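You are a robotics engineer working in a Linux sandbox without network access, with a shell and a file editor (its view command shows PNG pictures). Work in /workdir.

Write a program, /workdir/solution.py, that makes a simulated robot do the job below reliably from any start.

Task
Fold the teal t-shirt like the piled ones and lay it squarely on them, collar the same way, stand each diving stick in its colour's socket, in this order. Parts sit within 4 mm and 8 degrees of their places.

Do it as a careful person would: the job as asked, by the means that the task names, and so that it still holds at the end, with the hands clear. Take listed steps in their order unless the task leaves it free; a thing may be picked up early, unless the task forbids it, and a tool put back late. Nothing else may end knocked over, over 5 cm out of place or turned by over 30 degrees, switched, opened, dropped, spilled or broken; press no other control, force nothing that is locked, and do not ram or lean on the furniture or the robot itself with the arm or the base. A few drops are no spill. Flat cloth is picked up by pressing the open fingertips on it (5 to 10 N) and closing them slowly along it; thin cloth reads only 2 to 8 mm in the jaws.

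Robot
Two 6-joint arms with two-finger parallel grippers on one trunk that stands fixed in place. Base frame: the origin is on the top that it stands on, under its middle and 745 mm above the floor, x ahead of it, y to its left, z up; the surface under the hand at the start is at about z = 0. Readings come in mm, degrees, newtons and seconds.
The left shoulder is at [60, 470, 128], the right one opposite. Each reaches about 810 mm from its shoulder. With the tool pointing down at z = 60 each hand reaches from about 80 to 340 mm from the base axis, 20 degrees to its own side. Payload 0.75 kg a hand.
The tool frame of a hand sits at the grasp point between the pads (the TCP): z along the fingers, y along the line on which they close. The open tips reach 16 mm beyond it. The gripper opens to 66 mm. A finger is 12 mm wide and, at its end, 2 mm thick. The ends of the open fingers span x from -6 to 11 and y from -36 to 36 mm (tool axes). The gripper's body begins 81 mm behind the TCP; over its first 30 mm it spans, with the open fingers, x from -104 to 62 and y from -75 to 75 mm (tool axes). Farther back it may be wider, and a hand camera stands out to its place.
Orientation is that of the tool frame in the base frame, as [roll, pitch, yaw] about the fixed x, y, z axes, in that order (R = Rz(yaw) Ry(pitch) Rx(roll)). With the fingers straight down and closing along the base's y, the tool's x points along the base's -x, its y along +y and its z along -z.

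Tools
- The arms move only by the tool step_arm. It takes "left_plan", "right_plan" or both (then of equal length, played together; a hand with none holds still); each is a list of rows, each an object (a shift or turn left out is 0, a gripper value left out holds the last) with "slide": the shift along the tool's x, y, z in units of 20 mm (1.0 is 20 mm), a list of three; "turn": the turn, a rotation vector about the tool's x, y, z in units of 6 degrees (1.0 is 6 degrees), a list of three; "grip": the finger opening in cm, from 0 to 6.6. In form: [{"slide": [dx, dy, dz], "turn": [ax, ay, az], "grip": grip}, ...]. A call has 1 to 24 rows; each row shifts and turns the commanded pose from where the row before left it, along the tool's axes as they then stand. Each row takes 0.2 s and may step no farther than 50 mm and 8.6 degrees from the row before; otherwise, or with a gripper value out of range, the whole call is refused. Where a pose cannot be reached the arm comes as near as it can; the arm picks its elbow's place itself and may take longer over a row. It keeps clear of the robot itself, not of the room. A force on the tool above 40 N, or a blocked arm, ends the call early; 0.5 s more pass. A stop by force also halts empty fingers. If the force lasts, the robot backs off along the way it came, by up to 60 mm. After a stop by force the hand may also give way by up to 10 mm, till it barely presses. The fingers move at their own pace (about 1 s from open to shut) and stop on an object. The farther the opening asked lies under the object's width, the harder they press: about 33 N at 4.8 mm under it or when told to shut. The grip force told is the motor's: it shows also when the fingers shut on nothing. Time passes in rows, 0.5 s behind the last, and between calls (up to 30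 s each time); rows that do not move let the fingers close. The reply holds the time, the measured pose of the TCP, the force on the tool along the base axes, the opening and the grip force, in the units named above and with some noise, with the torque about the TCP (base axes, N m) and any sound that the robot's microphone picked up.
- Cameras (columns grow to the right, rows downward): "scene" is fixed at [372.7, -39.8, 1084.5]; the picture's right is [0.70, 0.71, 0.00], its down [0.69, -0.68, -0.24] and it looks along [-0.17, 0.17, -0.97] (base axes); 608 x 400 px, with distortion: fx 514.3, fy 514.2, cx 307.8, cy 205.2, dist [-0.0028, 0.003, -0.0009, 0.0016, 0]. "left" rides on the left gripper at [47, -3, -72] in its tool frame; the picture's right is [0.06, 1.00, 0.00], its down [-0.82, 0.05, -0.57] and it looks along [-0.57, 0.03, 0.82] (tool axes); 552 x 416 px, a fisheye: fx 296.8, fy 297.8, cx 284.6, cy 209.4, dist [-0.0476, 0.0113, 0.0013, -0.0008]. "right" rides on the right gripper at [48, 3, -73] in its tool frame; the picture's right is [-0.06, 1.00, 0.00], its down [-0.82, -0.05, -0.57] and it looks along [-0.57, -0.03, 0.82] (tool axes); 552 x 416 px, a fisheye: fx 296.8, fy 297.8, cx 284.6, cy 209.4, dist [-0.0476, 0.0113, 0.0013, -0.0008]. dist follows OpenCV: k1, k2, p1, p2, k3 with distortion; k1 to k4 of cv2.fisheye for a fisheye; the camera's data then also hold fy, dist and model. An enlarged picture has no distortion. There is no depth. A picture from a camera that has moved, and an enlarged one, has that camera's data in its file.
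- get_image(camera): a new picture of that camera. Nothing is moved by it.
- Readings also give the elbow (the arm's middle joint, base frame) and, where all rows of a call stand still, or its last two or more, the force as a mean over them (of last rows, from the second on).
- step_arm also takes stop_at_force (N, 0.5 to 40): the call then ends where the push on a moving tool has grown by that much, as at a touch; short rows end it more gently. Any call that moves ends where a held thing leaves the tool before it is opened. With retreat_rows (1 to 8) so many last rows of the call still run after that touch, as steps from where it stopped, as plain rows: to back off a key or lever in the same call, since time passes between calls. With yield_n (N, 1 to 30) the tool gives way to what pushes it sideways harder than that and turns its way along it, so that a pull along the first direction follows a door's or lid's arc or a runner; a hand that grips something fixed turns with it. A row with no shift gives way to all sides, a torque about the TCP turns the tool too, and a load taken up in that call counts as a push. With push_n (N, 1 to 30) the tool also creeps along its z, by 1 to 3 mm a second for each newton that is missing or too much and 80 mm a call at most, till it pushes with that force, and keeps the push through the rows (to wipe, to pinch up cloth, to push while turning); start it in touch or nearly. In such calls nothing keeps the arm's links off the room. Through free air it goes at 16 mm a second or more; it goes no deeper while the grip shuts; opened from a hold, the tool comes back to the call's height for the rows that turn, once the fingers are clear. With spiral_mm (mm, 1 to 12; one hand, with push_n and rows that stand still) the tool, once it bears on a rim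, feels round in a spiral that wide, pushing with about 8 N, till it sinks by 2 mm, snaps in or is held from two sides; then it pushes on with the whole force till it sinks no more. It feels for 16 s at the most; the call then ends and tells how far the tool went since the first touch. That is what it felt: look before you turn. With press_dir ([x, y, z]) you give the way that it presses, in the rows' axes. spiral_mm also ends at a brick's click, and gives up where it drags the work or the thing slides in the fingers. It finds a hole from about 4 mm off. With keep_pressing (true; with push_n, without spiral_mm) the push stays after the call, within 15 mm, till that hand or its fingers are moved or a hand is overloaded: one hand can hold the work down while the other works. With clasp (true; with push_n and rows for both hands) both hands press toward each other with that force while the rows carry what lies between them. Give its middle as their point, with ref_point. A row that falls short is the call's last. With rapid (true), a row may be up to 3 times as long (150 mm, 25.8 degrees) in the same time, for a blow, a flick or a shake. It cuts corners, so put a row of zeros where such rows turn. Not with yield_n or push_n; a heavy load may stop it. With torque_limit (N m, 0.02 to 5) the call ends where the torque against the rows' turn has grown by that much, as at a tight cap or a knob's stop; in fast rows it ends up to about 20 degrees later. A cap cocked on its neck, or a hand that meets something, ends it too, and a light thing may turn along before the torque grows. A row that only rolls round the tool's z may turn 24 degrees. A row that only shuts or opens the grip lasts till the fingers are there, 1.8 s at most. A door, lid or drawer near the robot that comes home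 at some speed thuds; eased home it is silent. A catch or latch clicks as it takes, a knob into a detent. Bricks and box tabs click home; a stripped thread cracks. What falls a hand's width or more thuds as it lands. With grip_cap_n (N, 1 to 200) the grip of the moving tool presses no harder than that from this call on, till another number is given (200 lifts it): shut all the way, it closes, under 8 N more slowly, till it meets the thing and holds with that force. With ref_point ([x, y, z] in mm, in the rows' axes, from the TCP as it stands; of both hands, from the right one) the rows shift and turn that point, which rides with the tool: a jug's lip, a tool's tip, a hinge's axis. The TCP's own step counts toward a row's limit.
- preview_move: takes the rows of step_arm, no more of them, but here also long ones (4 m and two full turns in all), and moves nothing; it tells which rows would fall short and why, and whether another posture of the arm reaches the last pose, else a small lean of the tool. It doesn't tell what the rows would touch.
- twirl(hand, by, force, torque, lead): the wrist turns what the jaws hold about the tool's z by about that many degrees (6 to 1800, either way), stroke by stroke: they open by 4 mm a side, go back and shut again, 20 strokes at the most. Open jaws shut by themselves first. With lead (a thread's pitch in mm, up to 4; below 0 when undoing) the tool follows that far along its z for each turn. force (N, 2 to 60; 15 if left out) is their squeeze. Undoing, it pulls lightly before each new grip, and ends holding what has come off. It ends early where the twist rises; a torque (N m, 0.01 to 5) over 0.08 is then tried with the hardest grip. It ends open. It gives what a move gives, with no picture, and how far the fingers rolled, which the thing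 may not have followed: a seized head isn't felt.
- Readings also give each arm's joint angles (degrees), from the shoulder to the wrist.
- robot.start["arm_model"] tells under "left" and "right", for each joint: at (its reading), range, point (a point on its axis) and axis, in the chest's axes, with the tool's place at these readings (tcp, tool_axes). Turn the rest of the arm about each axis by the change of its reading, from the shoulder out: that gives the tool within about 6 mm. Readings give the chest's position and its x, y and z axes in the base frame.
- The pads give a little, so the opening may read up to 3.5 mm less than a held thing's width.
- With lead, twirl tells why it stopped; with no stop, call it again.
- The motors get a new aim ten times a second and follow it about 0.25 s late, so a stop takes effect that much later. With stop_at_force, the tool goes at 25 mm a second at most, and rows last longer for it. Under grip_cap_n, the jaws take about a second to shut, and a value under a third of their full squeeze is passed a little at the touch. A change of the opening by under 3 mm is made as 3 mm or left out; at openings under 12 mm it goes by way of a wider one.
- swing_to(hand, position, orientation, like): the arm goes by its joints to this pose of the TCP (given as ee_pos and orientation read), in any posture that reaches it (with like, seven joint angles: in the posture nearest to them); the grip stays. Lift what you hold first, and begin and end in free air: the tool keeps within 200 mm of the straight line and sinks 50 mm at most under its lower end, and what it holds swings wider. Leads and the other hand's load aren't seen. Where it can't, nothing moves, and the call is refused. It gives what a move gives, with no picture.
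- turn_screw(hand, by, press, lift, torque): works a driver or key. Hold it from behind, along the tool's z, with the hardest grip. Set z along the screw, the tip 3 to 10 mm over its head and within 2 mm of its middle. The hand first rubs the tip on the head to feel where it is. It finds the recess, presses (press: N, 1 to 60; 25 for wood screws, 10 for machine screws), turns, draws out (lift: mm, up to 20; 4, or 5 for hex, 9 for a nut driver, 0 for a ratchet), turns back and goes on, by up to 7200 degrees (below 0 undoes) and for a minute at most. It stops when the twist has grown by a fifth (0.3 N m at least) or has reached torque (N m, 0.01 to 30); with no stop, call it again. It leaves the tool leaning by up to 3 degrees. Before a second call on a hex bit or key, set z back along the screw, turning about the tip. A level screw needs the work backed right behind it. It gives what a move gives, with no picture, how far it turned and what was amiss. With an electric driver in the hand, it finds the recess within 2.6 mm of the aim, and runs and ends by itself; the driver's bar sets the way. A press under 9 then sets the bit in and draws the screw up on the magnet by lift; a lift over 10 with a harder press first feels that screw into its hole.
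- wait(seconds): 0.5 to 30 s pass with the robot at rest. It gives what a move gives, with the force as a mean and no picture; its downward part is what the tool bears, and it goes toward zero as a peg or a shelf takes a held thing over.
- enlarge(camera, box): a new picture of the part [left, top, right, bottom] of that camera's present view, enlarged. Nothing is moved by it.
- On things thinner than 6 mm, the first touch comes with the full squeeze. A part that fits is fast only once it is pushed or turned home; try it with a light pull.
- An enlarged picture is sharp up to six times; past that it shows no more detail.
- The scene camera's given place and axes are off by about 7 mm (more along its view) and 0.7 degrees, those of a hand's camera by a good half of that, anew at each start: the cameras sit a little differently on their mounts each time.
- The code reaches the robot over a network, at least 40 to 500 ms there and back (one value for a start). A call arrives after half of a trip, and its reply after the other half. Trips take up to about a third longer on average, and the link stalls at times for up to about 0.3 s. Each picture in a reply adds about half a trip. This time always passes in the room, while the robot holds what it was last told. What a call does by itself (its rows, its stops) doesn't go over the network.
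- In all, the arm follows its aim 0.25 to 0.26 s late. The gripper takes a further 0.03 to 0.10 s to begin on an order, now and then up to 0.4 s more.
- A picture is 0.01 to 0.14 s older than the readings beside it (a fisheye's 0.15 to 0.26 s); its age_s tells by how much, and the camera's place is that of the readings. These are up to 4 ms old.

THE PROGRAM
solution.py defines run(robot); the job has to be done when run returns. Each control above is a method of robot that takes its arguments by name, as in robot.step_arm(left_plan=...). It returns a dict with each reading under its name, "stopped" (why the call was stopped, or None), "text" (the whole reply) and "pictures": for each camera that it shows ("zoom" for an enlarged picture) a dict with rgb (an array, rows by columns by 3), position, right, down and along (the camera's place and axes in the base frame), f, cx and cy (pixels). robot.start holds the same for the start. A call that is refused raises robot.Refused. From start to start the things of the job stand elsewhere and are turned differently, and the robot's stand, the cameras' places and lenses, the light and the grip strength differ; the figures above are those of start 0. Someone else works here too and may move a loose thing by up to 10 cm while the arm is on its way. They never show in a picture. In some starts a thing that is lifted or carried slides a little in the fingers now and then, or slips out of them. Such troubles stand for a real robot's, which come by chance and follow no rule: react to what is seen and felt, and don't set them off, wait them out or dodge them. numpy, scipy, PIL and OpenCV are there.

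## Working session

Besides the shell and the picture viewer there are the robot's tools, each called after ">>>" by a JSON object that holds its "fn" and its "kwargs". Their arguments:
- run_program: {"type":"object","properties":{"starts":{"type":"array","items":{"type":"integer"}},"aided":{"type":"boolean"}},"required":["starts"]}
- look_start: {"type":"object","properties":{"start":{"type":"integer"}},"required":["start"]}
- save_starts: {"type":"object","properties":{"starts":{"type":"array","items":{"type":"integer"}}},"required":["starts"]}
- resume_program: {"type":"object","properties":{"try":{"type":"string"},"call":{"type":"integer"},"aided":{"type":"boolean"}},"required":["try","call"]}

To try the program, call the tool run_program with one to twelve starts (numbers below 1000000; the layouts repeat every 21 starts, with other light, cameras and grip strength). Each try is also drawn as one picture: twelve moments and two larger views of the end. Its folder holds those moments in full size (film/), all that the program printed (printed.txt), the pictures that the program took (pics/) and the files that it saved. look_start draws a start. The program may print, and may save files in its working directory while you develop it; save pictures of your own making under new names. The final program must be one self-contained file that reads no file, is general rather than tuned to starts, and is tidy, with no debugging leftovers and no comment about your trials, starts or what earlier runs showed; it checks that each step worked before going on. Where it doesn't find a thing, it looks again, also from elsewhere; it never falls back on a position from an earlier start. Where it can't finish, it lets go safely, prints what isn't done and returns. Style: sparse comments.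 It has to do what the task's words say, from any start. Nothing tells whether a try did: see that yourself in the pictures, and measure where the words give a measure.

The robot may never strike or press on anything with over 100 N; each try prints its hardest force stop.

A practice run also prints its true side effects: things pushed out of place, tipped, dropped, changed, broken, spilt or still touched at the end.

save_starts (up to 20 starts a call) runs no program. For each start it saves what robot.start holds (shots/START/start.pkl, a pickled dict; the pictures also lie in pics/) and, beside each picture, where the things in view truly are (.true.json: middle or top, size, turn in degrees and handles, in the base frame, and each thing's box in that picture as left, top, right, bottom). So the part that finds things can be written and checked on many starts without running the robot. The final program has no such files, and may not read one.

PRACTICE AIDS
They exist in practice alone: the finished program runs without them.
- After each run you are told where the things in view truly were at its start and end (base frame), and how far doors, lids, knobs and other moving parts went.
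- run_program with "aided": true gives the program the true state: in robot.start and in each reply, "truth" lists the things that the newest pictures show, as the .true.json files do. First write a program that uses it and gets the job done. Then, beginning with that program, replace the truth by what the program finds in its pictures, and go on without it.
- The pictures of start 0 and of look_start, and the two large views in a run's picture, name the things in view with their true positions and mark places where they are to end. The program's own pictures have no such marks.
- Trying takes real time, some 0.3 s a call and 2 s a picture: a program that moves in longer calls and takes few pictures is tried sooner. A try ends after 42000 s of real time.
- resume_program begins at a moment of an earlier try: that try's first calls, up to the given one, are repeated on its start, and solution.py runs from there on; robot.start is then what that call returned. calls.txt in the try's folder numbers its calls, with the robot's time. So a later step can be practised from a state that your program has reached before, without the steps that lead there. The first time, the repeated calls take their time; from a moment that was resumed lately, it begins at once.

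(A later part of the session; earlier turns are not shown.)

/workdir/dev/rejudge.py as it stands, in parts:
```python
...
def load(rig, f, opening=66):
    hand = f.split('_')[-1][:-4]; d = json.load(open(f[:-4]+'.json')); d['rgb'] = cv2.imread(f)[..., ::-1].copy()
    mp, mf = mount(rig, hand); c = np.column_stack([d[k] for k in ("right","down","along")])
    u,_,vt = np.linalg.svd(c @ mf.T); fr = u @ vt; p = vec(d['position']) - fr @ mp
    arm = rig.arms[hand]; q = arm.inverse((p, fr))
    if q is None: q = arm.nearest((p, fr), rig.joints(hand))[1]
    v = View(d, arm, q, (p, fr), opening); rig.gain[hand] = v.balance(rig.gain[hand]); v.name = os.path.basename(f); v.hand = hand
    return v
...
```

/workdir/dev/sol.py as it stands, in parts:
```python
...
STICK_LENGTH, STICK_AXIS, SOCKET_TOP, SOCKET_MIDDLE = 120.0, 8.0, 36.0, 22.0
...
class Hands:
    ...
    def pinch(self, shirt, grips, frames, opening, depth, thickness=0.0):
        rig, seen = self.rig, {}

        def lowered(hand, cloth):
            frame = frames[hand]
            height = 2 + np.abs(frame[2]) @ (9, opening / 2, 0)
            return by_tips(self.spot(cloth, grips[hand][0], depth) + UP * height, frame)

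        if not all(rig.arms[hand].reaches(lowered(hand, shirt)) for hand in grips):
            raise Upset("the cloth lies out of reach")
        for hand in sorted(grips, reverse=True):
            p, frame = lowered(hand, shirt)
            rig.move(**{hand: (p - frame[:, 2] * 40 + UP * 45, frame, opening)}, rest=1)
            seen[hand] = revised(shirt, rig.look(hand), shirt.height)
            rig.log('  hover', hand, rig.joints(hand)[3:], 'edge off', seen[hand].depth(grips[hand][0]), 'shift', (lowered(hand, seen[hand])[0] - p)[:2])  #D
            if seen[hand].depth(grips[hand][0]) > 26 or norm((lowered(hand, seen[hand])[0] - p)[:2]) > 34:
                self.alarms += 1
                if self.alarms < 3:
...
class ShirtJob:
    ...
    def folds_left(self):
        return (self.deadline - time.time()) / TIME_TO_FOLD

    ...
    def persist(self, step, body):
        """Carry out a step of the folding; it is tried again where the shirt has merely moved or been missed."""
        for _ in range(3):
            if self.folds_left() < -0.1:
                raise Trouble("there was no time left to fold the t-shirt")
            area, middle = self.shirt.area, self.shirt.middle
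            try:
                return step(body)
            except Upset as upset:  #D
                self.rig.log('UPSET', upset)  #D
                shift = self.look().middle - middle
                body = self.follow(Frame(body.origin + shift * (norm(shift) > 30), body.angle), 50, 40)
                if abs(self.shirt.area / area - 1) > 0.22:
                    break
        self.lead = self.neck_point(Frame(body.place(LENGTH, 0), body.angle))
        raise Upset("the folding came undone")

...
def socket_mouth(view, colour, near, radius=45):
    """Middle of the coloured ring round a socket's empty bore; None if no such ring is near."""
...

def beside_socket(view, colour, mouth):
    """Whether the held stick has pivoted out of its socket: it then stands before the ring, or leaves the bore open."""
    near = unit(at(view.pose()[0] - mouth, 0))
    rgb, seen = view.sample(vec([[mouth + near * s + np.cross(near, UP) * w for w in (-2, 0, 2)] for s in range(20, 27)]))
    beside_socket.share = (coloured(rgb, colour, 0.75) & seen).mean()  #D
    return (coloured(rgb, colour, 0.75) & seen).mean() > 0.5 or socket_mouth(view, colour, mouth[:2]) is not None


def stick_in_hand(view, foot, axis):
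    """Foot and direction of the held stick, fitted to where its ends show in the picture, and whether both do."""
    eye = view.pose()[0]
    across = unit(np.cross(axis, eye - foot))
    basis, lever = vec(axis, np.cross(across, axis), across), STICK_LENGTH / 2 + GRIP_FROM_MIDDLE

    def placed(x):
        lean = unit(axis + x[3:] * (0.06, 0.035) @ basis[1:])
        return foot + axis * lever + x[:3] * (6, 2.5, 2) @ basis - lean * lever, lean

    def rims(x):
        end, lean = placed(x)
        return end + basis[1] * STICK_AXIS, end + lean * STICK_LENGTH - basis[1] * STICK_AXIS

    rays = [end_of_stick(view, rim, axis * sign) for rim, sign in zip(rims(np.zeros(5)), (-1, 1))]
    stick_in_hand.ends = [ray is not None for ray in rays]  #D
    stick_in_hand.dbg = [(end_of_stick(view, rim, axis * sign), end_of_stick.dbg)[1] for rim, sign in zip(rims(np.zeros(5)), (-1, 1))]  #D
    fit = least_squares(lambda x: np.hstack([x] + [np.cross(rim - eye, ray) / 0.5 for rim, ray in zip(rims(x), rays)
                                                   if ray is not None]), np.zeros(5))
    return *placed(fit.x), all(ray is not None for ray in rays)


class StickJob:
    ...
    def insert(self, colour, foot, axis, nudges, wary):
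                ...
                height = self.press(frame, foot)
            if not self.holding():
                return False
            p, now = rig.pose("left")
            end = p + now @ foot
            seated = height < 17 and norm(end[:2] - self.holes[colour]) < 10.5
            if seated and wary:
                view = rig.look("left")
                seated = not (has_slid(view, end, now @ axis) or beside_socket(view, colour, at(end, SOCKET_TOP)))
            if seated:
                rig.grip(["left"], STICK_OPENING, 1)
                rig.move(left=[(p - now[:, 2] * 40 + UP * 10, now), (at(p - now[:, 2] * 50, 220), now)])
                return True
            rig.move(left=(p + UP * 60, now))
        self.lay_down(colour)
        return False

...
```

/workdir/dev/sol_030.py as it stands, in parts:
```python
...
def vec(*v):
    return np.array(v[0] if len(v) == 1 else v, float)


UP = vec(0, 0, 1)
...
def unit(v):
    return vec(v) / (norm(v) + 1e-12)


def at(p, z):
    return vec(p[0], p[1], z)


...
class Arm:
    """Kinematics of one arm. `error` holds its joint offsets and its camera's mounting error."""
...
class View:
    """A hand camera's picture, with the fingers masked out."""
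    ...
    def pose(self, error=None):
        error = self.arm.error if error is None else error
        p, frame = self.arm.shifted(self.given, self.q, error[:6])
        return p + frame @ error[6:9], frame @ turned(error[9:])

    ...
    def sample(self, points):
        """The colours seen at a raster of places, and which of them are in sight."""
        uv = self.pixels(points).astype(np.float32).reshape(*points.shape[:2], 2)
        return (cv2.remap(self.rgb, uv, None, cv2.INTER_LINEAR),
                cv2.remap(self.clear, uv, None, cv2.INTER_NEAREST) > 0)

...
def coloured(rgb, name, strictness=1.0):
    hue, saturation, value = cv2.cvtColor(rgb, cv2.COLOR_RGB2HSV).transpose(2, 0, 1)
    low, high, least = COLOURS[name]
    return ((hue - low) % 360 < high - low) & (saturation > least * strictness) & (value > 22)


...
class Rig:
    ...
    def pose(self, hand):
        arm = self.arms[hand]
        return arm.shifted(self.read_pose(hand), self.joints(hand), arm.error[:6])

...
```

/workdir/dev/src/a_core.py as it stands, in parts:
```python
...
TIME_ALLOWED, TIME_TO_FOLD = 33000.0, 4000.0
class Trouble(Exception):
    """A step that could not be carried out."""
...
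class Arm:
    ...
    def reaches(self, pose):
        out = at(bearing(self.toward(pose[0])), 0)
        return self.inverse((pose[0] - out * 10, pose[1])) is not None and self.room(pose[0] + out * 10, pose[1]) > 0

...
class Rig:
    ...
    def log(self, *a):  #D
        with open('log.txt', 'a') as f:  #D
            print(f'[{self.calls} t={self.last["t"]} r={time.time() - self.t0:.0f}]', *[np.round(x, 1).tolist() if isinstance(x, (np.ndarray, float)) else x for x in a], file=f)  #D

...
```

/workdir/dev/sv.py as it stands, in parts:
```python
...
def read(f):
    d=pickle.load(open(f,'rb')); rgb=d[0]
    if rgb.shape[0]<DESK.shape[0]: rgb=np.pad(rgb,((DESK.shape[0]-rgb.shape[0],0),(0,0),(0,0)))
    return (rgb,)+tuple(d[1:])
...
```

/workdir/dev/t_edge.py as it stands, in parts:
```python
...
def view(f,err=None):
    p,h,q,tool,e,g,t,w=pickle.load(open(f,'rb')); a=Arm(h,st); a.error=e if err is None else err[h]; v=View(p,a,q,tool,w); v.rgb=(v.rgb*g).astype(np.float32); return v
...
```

```bash
cd /workdir; cat > /tmp/seat.py <<'E'
import cv2,numpy as np,glob,re
items=[]
for d in sorted(glob.glob('runs/031_*')):
    lines=[l for l in open(d+'/log.txt') if 'SEAT' in l]
    files=sorted(glob.glob(d+'/seat_*.png'),key=lambda f:int(re.findall(r'seat_(\d+)',f)[0]))
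    for l,f in zip(lines,files):
        w=l.split('SEAT')[1].split(); items.append((d[-3:],w[0],int(w[2]),int(w[8]),float(w[10]),f))
sel=[i for i in items if i[2]==0 and (i[3]>=9 or i[4]>0.3)]+[i for i in items if i[2]==-25]+[i for i in items if i[2]==0 and i[3]==0][:5]
ims=[]
for s,c,m,sh,fit,f in sel[:30]:
    im=cv2.imread(f)[120:330,225:335]
    im=cv2.resize(np.clip(im*1.5,0,255).astype(np.uint8),None,fx=1.7,fy=1.7,interpolation=cv2.INTER_CUBIC); cv2.putText(im,f'{s} m{m} s{sh} f{fit:.2f}',(2,350),0,0.48,(0,255,255),1); ims.append(im)
while len(ims)%10: ims.append(ims[0]*0)
cv2.imwrite('/tmp/m1.png',np.vstack([np.hstack(ims[i:i+10]) for i in range(0,len(ims),10)]))
E
python /tmp/seat.py; sed -n '/SEAT green miss 0 False True/,/SEAT yellow/p' runs/031_start400/log.txt | cut -c1-130 | head -50; grep -B14 "SEAT red" runs/031_start406/log.txt | cut -c1-130
```

```text
[150 t=240.7 r=267] SEAT green miss 0 False True top 0.1 share 100 fit 0.23392642
[152 t=243.4 r=270] high l:[230, 338, 245] F[4, 3, -4] w17.4 g33.2 
[153 t=243.4 r=271]   in hand [0.8, 0.2, -0.0] 0.4 [True, True]
[153 t=243.4 r=271]   mouth [0.7, -1.7] 0.7523
[156 t=248.1 r=276]   pressed 30.7 xy [240.2, 353.5] [0.5, 1.4, 7.1] 17.4
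[157 t=250.3 r=279]   pressed 30.7 xy [240.2, 353.2] [1.7, 0.7, 9.0] 17.4
[158 t=267.2 r=303]   spiral 4] right_wrist_torque: [-0.01, 0.04, -0.02] right_width: 66.0 right_grasp_force: 0.0 right_joint angl
[159 t=269.4 r=306]   pressed 28.1 xy [237.5, 357.0] [-5.3, -3.4, 7.1] 15.5
[160 t=271.7 r=309]   pressed 28.0 xy [237.6, 357.3] [-5.0, -1.8, 11.3] 15.5
[161 t=272.8 r=311] plan green [-21, -25, -29, -26, -31, -29, -19, -13]
[169 t=288.9 r=326] plan green [-11, -15, -19, -21, -32, -28, -19, -13]
[172 t=294.5 r=331] over l:[390, 208, 18] F[10, -3, 5] w36.0 g0.1 
[173 t=294.5 r=332]   there green [100.0, 0.0]
[174 t=296.8 r=335] touch l:[390, 209, 10] F[4, -1, 6] w36.0 g0.0 
[175 t=298.1 r=336] shut l:[390, 209, 9] F[3, 0, 8] w17.7 g33.2 
[176 t=300.1 r=339] STOP l:[382, 211, 143] F[-4, 2, -1] w0.0 g25.7 stopped in row 4 (left hand): the held thing left the tool; the
[176 t=300.1 r=339] SHORT 0 4 [[-7.0, 2.0, -16.0]] t: 300.1 left_ee_pos: [395.4, 219.4, 163.0] left_orientation: [179.4, 47.1, 76.
[176 t=300.1 r=339] lifted l:[382, 211, 143] F[-4, 2, -1] w0.0 g25.7 stopped in row 4 (left hand): the held thing left the tool; t
[180 t=305.9 r=345] plan green [-49, -54, -52, -32, -35, -27, -18, -14]
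[182 t=311.9 r=348] over l:[358, 155, 18] F[2, -2, 5] w35.6 g0.0 
[183 t=314.0 r=350] touch l:[358, 154, 2] F[1, -1, 15] w36.0 g1.8 
[184 t=315.3 r=351] shut l:[357, 154, 2] F[-6, 6, 13] w17.7 g33.1 
[185 t=316.7 r=353] lifted l:[356, 155, 135] F[0, -2, -7] w17.7 g32.5 
[187 t=321.1 r=358] high l:[226, 341, 240] F[0, 1, 4] w17.7 g33.3 
[188 t=321.1 r=359]   in hand [-0.6, 0.6, -4.1] 0.4 [True, True]
[188 t=321.1 r=359]   mouth [0.7, 0.2] 0.7551309
[193 t=327.5 r=366]   pressed 32.1 xy [235.9, 358.8] [-0.2, 1.2, 3.7] 17.7
[194 t=329.7 r=370]   pressed 20.1 xy [234.4, 358.6] [0.3, 0.4, 4.8] 17.7
[195 t=332.1 r=373]   pressed 7.8 xy [234.2, 358.0] [-1.8, 1.9, 5.0] 17.7
[199 t=338.7 r=381] plan yellow [19, 15, 11, 7]
[202 t=343.9 r=384] over l:[513, 102, 10] F[-3, 0, -4] w35.6 g0.0 
[203 t=343.9 r=385]   there yellow [100.0, 0.0]
[204 t=346.2 r=387] touch l:[516, 100, 6] F[-9, 6, 8] w36.0 g1.0 
[205 t=347.4 r=388] shut l:[517, 100, 6] F[-8, 5, 8] w17.4 g33.4 
[206 t=348.9 r=389] lifted l:[517, 100, 134] F[2, -1, -6] w17.4 g32.7 
[209 t=355.3 r=396] high l:[267, 348, 238] F[-4, -1, -1] w17.4 g33.1 
[210 t=355.3 r=397]   in hand [-0.1, 0.2, -0.3] 0.2 [False, True]
[210 t=355.3 r=397]   mouth [-0.9, -0.6] 0.64938736
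[211 t=356.5 r=398] high l:[263, 333, 236] F[8, 0, 4] w17.4 g33.5 
[212 t=356.5 r=399]   in hand [1.8, 0.8, -0.4] 0.9 [True, True]
[212 t=356.5 r=399]   mouth [-0.5, -0.9] 0.53998584
[217 t=363.0 r=405]   pressed 29.2 xy [285.5, 361.7] [1.9, 0.4, 5.3] 17.4
[218 t=365.3 r=409]   pressed 14.6 xy [285.5, 361.5] [2.0, 1.3, 5.3] 17.4
[219 t=367.6 r=413]   pressed 4.8 xy [285.6, 361.7] [1.8, 3.2, 11.5] 17.4
[220 t=367.6 r=413] SEAT yellow miss 0 False False top 0.6 share 0 fit 0.16688369
[220 t=346.8 r=406] touch l:[468, 345, 4] F[-1, 3, 13] w37.1 g2.1 
[221 t=348.0 r=407] shut l:[466, 345, 3] F[-6, 4, 14] w17.6 g24.9 
[222 t=349.3 r=408] lifted l:[464, 343, 141] F[1, 0, -6] w17.6 g25.1 
[223 t=354.4 r=413] high l:[337, 341, 240] F[12, 0, 3] w17.6 g24.6 
[224 t=354.4 r=415]   in hand [0.0, -0.0, -2.6] 0.7 [False, True]
[224 t=354.4 r=415]   mouth [-0.9, 0.4] 0.71359915
[225 t=355.3 r=415] high l:[334, 327, 240] F[11, 0, 3] w17.6 g25.3 
[226 t=355.3 r=416]   in hand [0.7, 2.6, -2.7] 1.0 [True, True]
[226 t=355.3 r=416]   mouth [-1.0, -6.6] 0.55626327
[231 t=360.9 r=423]   pressed 31.7 xy [349.4, 353.2] [-0.6, 0.9, 9.1] 17.6
[232 t=363.0 r=425]   pressed 31.7 xy [349.5, 353.1] [-1.1, 1.0, 8.8] 17.6
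[233 t=379.8 r=449]   spiral [0.03, 0.02, 0.02] right_wrist_torque: [0.02, 0.02, 0.02] right_width: 65.9 right_grasp_force: 0.0 ri
[234 t=381.9 r=451]   pressed 9.3 xy [342.3, 349.2] [1.1, -0.1, 3.9] 15.2
[235 t=384.1 r=454]   pressed 6.0 xy [342.3, 349.0] [0.0, 0.7, 6.4] 15.2
[236 t=384.1 r=455] SEAT red miss 0 True True top 3.5 share 100 fit 0.24043167
```

View /tmp/m1.png

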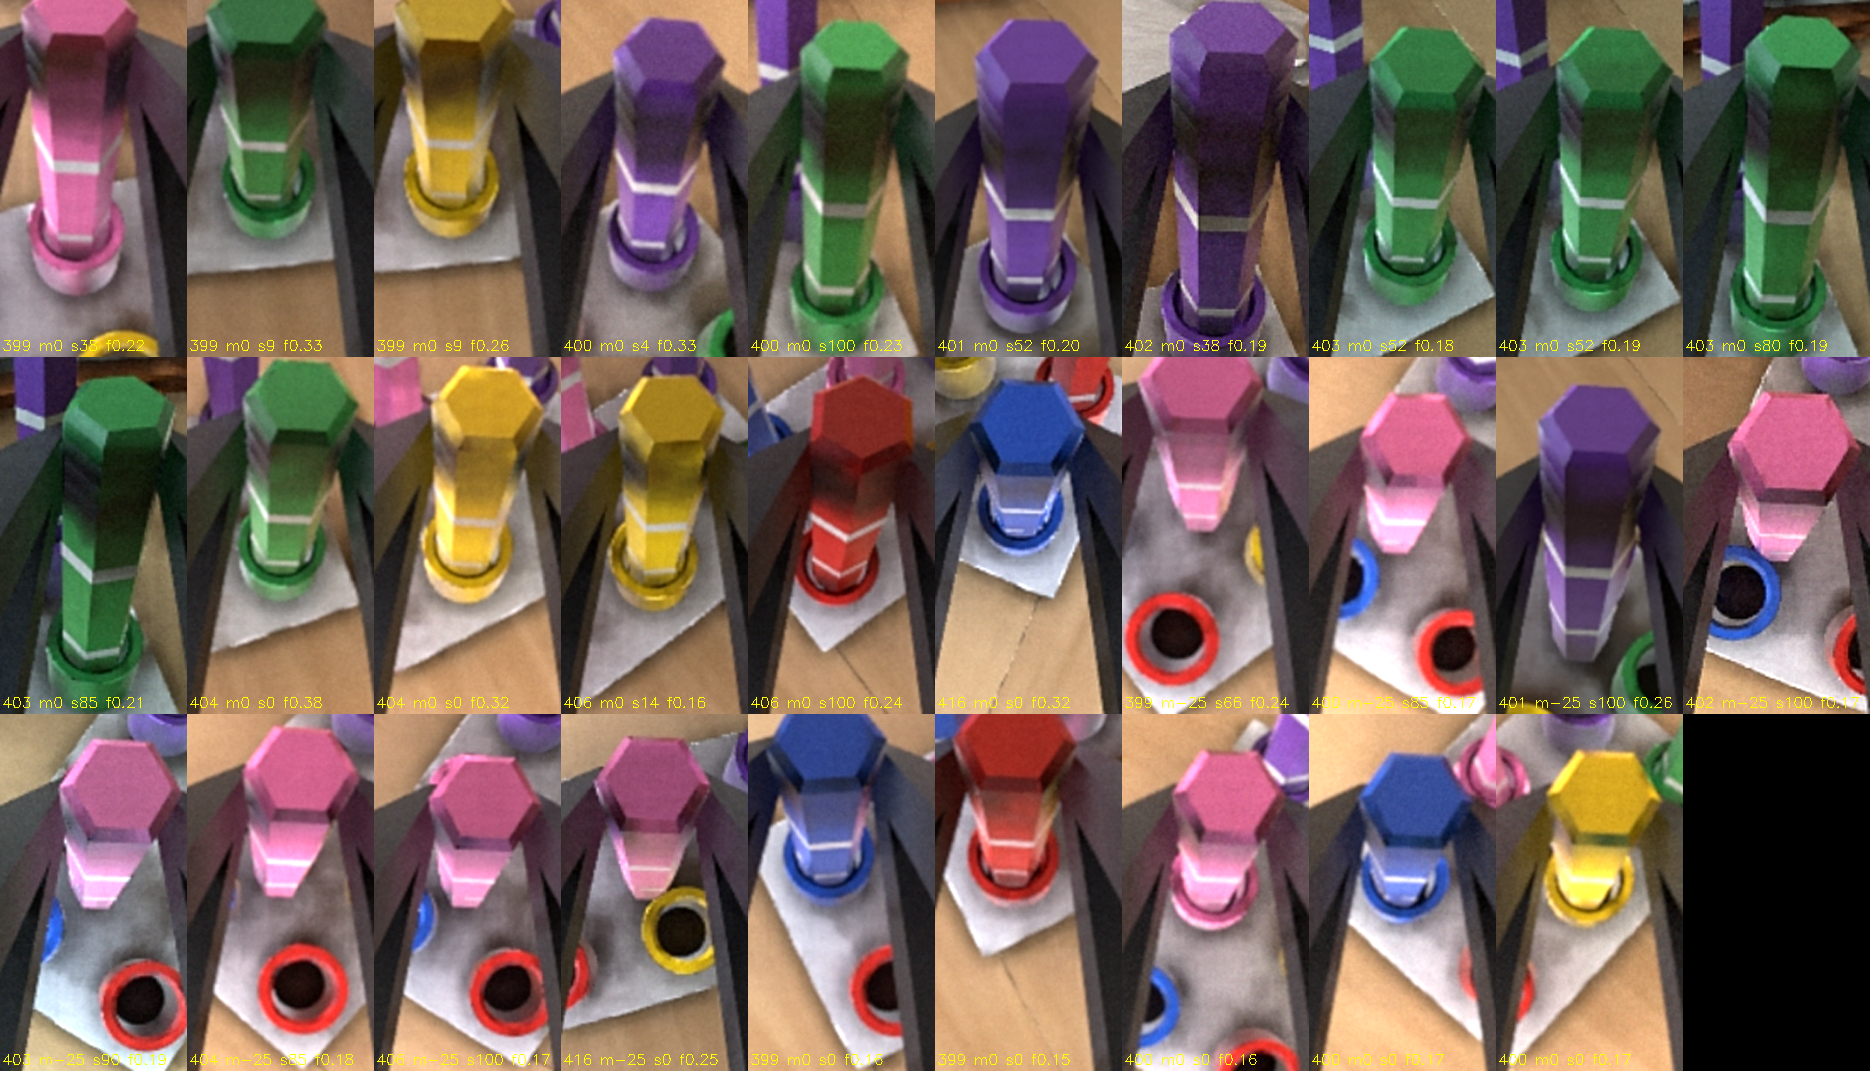

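```bash
cd /workdir; ls runs/031_start400 | grep -v seat_ | head; grep -n "pickle" dev/src/*.py | cut -c1-260; sed -n '/def look(self, hand)/,/return view/p' dev/src/a_core.py | cut -c1-220
```

```text
calls.txt
film
film.png
log.txt
pics
printed.txt
s037.pkl
solution.py
v003.pkl
v005.pkl
dev/src/a_core.py:16:import os, pickle  #D
dev/src/a_core.py:392:        pickle.dump((r['pictures']['scene'], t, [self.tips(h) for h in self.arms]), open(f'p{self.calls:03d}.pkl', 'wb'))  #D
dev/src/a_core.py:490:        pickle.dump((picture, hand, self.joints(hand), self.read_pose(hand), self.arms[hand].error, self.gain[hand], self.truth, self.width(hand)), open(f'v{self.calls:03d}.pkl', 'wb'))  #D
dev/src/c_sight.py:89:        pickle.dump((np.clip(blob.rgb, 0, 255).astype(np.uint8), blob.outline, rig.truth.get('teal t-shirt'), np.min(z)), open(f's{rig.calls:03d}.pkl', 'wb'))  #D
    def look(self, hand):
        r = self.robot.get_image(camera=hand)  #D
        self.calls += 1  #D
        self.truth.update({t['name']: t for t in r.get('truth', [])})  #D
        picture = r["pictures"][hand]  #D
        picture = self.robot.get_image(camera=hand)["pictures"][hand]  #F
        view = View(picture, self.arms[hand], self.joints(hand), self.read_pose(hand), self.width(hand))
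        self.gain[hand] = view.balance(self.gain[hand])
        pickle.dump((picture, hand, self.joints(hand), self.read_pose(hand), self.arms[hand].error, self.gain[hand], self.truth, self.width(hand)), open(f'v{self.calls:03d}.pkl', 'wb'))  #D
        return view
```

```bash
cd /workdir/dev; cat > seat.py <<'E'
import glob, re, pickle, numpy as np
from sol_030 import *
start = pickle.load(open('../shots/0/start.pkl','rb'))
rows=[]
for d in sorted(glob.glob('../runs/031_*')):
    L = open(d+'/log.txt').read().split('\n')
    for i,l in enumerate(L):
        if 'SEAT' not in l: continue
        n = int(l[1:].split()[0]); w = l.split('SEAT')[1].split(); colour, miss = w[0], int(w[2])
        h, x, y = map(float, re.findall(r'pressed (\S+) xy \[(\S+), (\S+)\]', L[i-1])[0])
        pic, hand, q, tool, err, gain, _, width = pickle.load(open(f'{d}/v{n:03d}.pkl','rb'))
        arm = Arm(hand, start); arm.error = err
        v = View(pic, arm, q, tool, width); v.rgb = (v.rgb*gain).astype(np.float32)
        near = unit(at(v.pose()[0] - vec(x,y,0), 0)); p = vec(x,y,h) + near*26*np.sign(miss)
        out=[]
        for z, a, b in ((0,20,27),(0,22,29),(6,22,29),(10,22,29)):
            rgb, seen = v.sample(vec([[p + UP*z + near*s + np.cross(near,UP)*w for w in (-2,0,2)] for s in range(a,b)]))
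            out.append(int(100*(coloured(rgb,colour,0.75)&seen).mean()))
        rows.append((miss, d[-3:], colour, h, out))
for r in sorted(rows):
    if r[0]<0 or r[0]==0 and max(r[4])>0: print(r)
print(sum(r[0]==0 for r in rows))
E
timeout 100 python seat.py
```

```text
(-25, '399', 'pink', 6.3, [100, 100, 100, 100])
(-25, '400', 'pink', 3.8, [71, 95, 80, 71])
(-25, '401', 'purple', -1.7, [42, 14, 42, 57])
(-25, '402', 'pink', 1.5, [76, 76, 80, 76])
(-25, '403', 'pink', 3.3, [71, 80, 71, 76])
(-25, '404', 'pink', 3.3, [95, 100, 100, 100])
(-25, '406', 'pink', 1.2, [80, 80, 80, 85])
(-25, '416', 'pink', 7.8, [0, 0, 0, 0])
(0, '406', 'red', 6.0, [100, 100, 100, 100])
51
```

```bash
cd /workdir/dev; python - <<'E'
def edit(f, *pairs):
    s=open(f).read()
    for a,b in pairs:
        assert s.count(a)==1,(a,s.count(a)); s=s.replace(a,b)
    open(f,'w').write(s)
s=open('src/f_sticks.py').read()
old=s[s.index('def beside_socket'):s.index('def stick_in_hand')]
edit('src/f_sticks.py',(old,'''def beside_socket(view, colour, foot):
    """Whether the held stick has pivoted and missed: it then stands before its socket, or leaves the bore in sight."""
    near = unit(at(view.pose()[0] - foot, 0))
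    before = [[foot + UP * 10 + near * s + np.cross(near, UP) * w for w in (-2, 0, 2)] for s in range(22, 29)]
    rgb, seen = view.sample(vec(before))
    return (coloured(rgb, colour, 0.75) & seen).mean() > 0.3 or socket_mouth(view, colour, foot[:2]) is not None


'''),('beside_socket(view, colour, at(end, SOCKET_TOP))','beside_socket(view, colour, end)'))
edit('src/e_shirt.py',('''            if self.folds_left() < -0.1:
                raise Trouble("there was no time left to fold the t-shirt")
''',''))
edit('src/d_cloth.py',('''        if not all(rig.arms[hand].reaches(lowered(hand, shirt)) for hand in grips):
''','''        if time.time() > rig.started + 1.05 * TIME_ALLOWED:
            raise Trouble("there was no time left to fold the t-shirt")
        if not all(rig.arms[hand].reaches(lowered(hand, shirt)) for hand in grips):
'''))
E
sed -i 's/^TIME_ALLOWED, TIME_TO_FOLD = .*/TIME_ALLOWED, TIME_TO_FOLD = 3100.0, 4000.0/' src/a_core.py
python build.py final; cp ../solution.py sol.py; python chk.py; diff sol_030.py sol.py; sed -i 's/^from sol_030 import/from sol import/; s/^        out=\[\]/        out=[100*int(beside_socket(v, colour, p))]/' seat.py; timeout 60 python seat.py & timeout 60 python fake3.py 1 2>&1 | tail -3; wait
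```

```text
undefined top self
undefined top grid
attrs never set {'LOW', 'FORE', 'HIGH', 'UPPER', 'LEEWAY', 'HAND', 'BEND'}
attrs never read set()
18c18
< TIME_ALLOWED, TIME_TO_FOLD = 4900.0, 2500.0
---
> TIME_ALLOWED, TIME_TO_FOLD = 3100.0, 4000.0
990a991,992
>         if time.time() > rig.started + 1.05 * TIME_ALLOWED:
>             raise Trouble("there was no time left to fold the t-shirt")
1350,1351d1351
<             if self.folds_left() < -0.1:
<                 raise Trouble("there was no time left to fold the t-shirt")
1512c1512,1513
<         """A shirt that ends up untidy is taken off the pile and folded afresh."""
---
>         """An untidy shirt is folded afresh; a near miss is left where there is little room or time for that."""
>         cramped = self.right.distance(self.pile.place(PILE_LENGTH / 2, 0)) < 520
1518c1519
<                 if self.flaw() < (1.05 if self.folds_left() > 1 else 1.15):
---
>                 if self.flaw() < (1.2 if cramped or self.folds_left() < 1 else 1.05):
1568a1570,1585
> def has_slid(view, foot, axis):
>     """Whether the held stick's top is no longer where it would be with that foot and direction."""
>     eye = view.pose()[0]
>     rim = foot + axis * STICK_LENGTH - unit(np.cross(np.cross(axis, eye - foot), axis)) * STICK_AXIS
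>     ray = end_of_stick(view, rim, axis)
>     return ray is None or norm(np.cross(rim - eye, ray)) > 1.8
> 
> 
> def beside_socket(view, colour, foot):
>     """Whether the held stick has pivoted and missed: it then stands before its socket, or leaves the bore in sight."""
>     near = unit(at(view.pose()[0] - foot, 0))
>     before = [[foot + UP * 10 + near * s + np.cross(near, UP) * w for w in (-2, 0, 2)] for s in range(22, 29)]
>     rgb, seen = view.sample(vec(before))
>     return (coloured(rgb, colour, 0.75) & seen).mean() > 0.3 or socket_mouth(view, colour, foot[:2]) is not None
> 
> 
1750c1767
<     def insert(self, colour, foot, axis, nudges):
---
>     def insert(self, colour, foot, axis, nudges, wary):
1768c1785,1790
<             if height < 17 and norm((p + now @ foot)[:2] - self.holes[colour]) < 10.5:
---
>             end = p + now @ foot
>             seated = height < 17 and norm(end[:2] - self.holes[colour]) < 10.5
>             if seated and wary:
>                 view = rig.look("left")
>                 seated = not (has_slid(view, end, now @ axis) or beside_socket(view, colour, end))
>             if seated:
1818c1840
<             if held is not None and self.insert(colour, *held, (0, -2) if tries_left == 1 else (0, 2.5)):
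---
>             if held is not None and self.insert(colour, *held, (0, -2 if tries_left == 1 else 2.5), wary=tries_left > 0):
(-25, '399', 'pink', 6.3, [100, 100, 100, 100, 100])
(-25, '400', 'pink', 3.8, [100, 71, 95, 80, 71])
(-25, '401', 'purple', -1.7, [100, 42, 14, 42, 57])
(-25, '402', 'pink', 1.5, [100, 76, 76, 80, 76])
(-25, '403', 'pink', 3.3, [100, 71, 80, 71, 76])
(-25, '404', 'pink', 3.3, [100, 95, 100, 100, 100])
(-25, '406', 'pink', 1.2, [100, 80, 80, 80, 85])
(-25, '416', 'pink', 7.8, [0, 0, 0, 0, 0])
(0, '406', 'red', 6.0, [100, 100, 100, 100, 100])
51
The t-shirt measures 228 x 188 mm, its edges lie -7 to +14 mm from the pile's, and its worst flaw is 75% of the limit.
1 end 358.4 True
```

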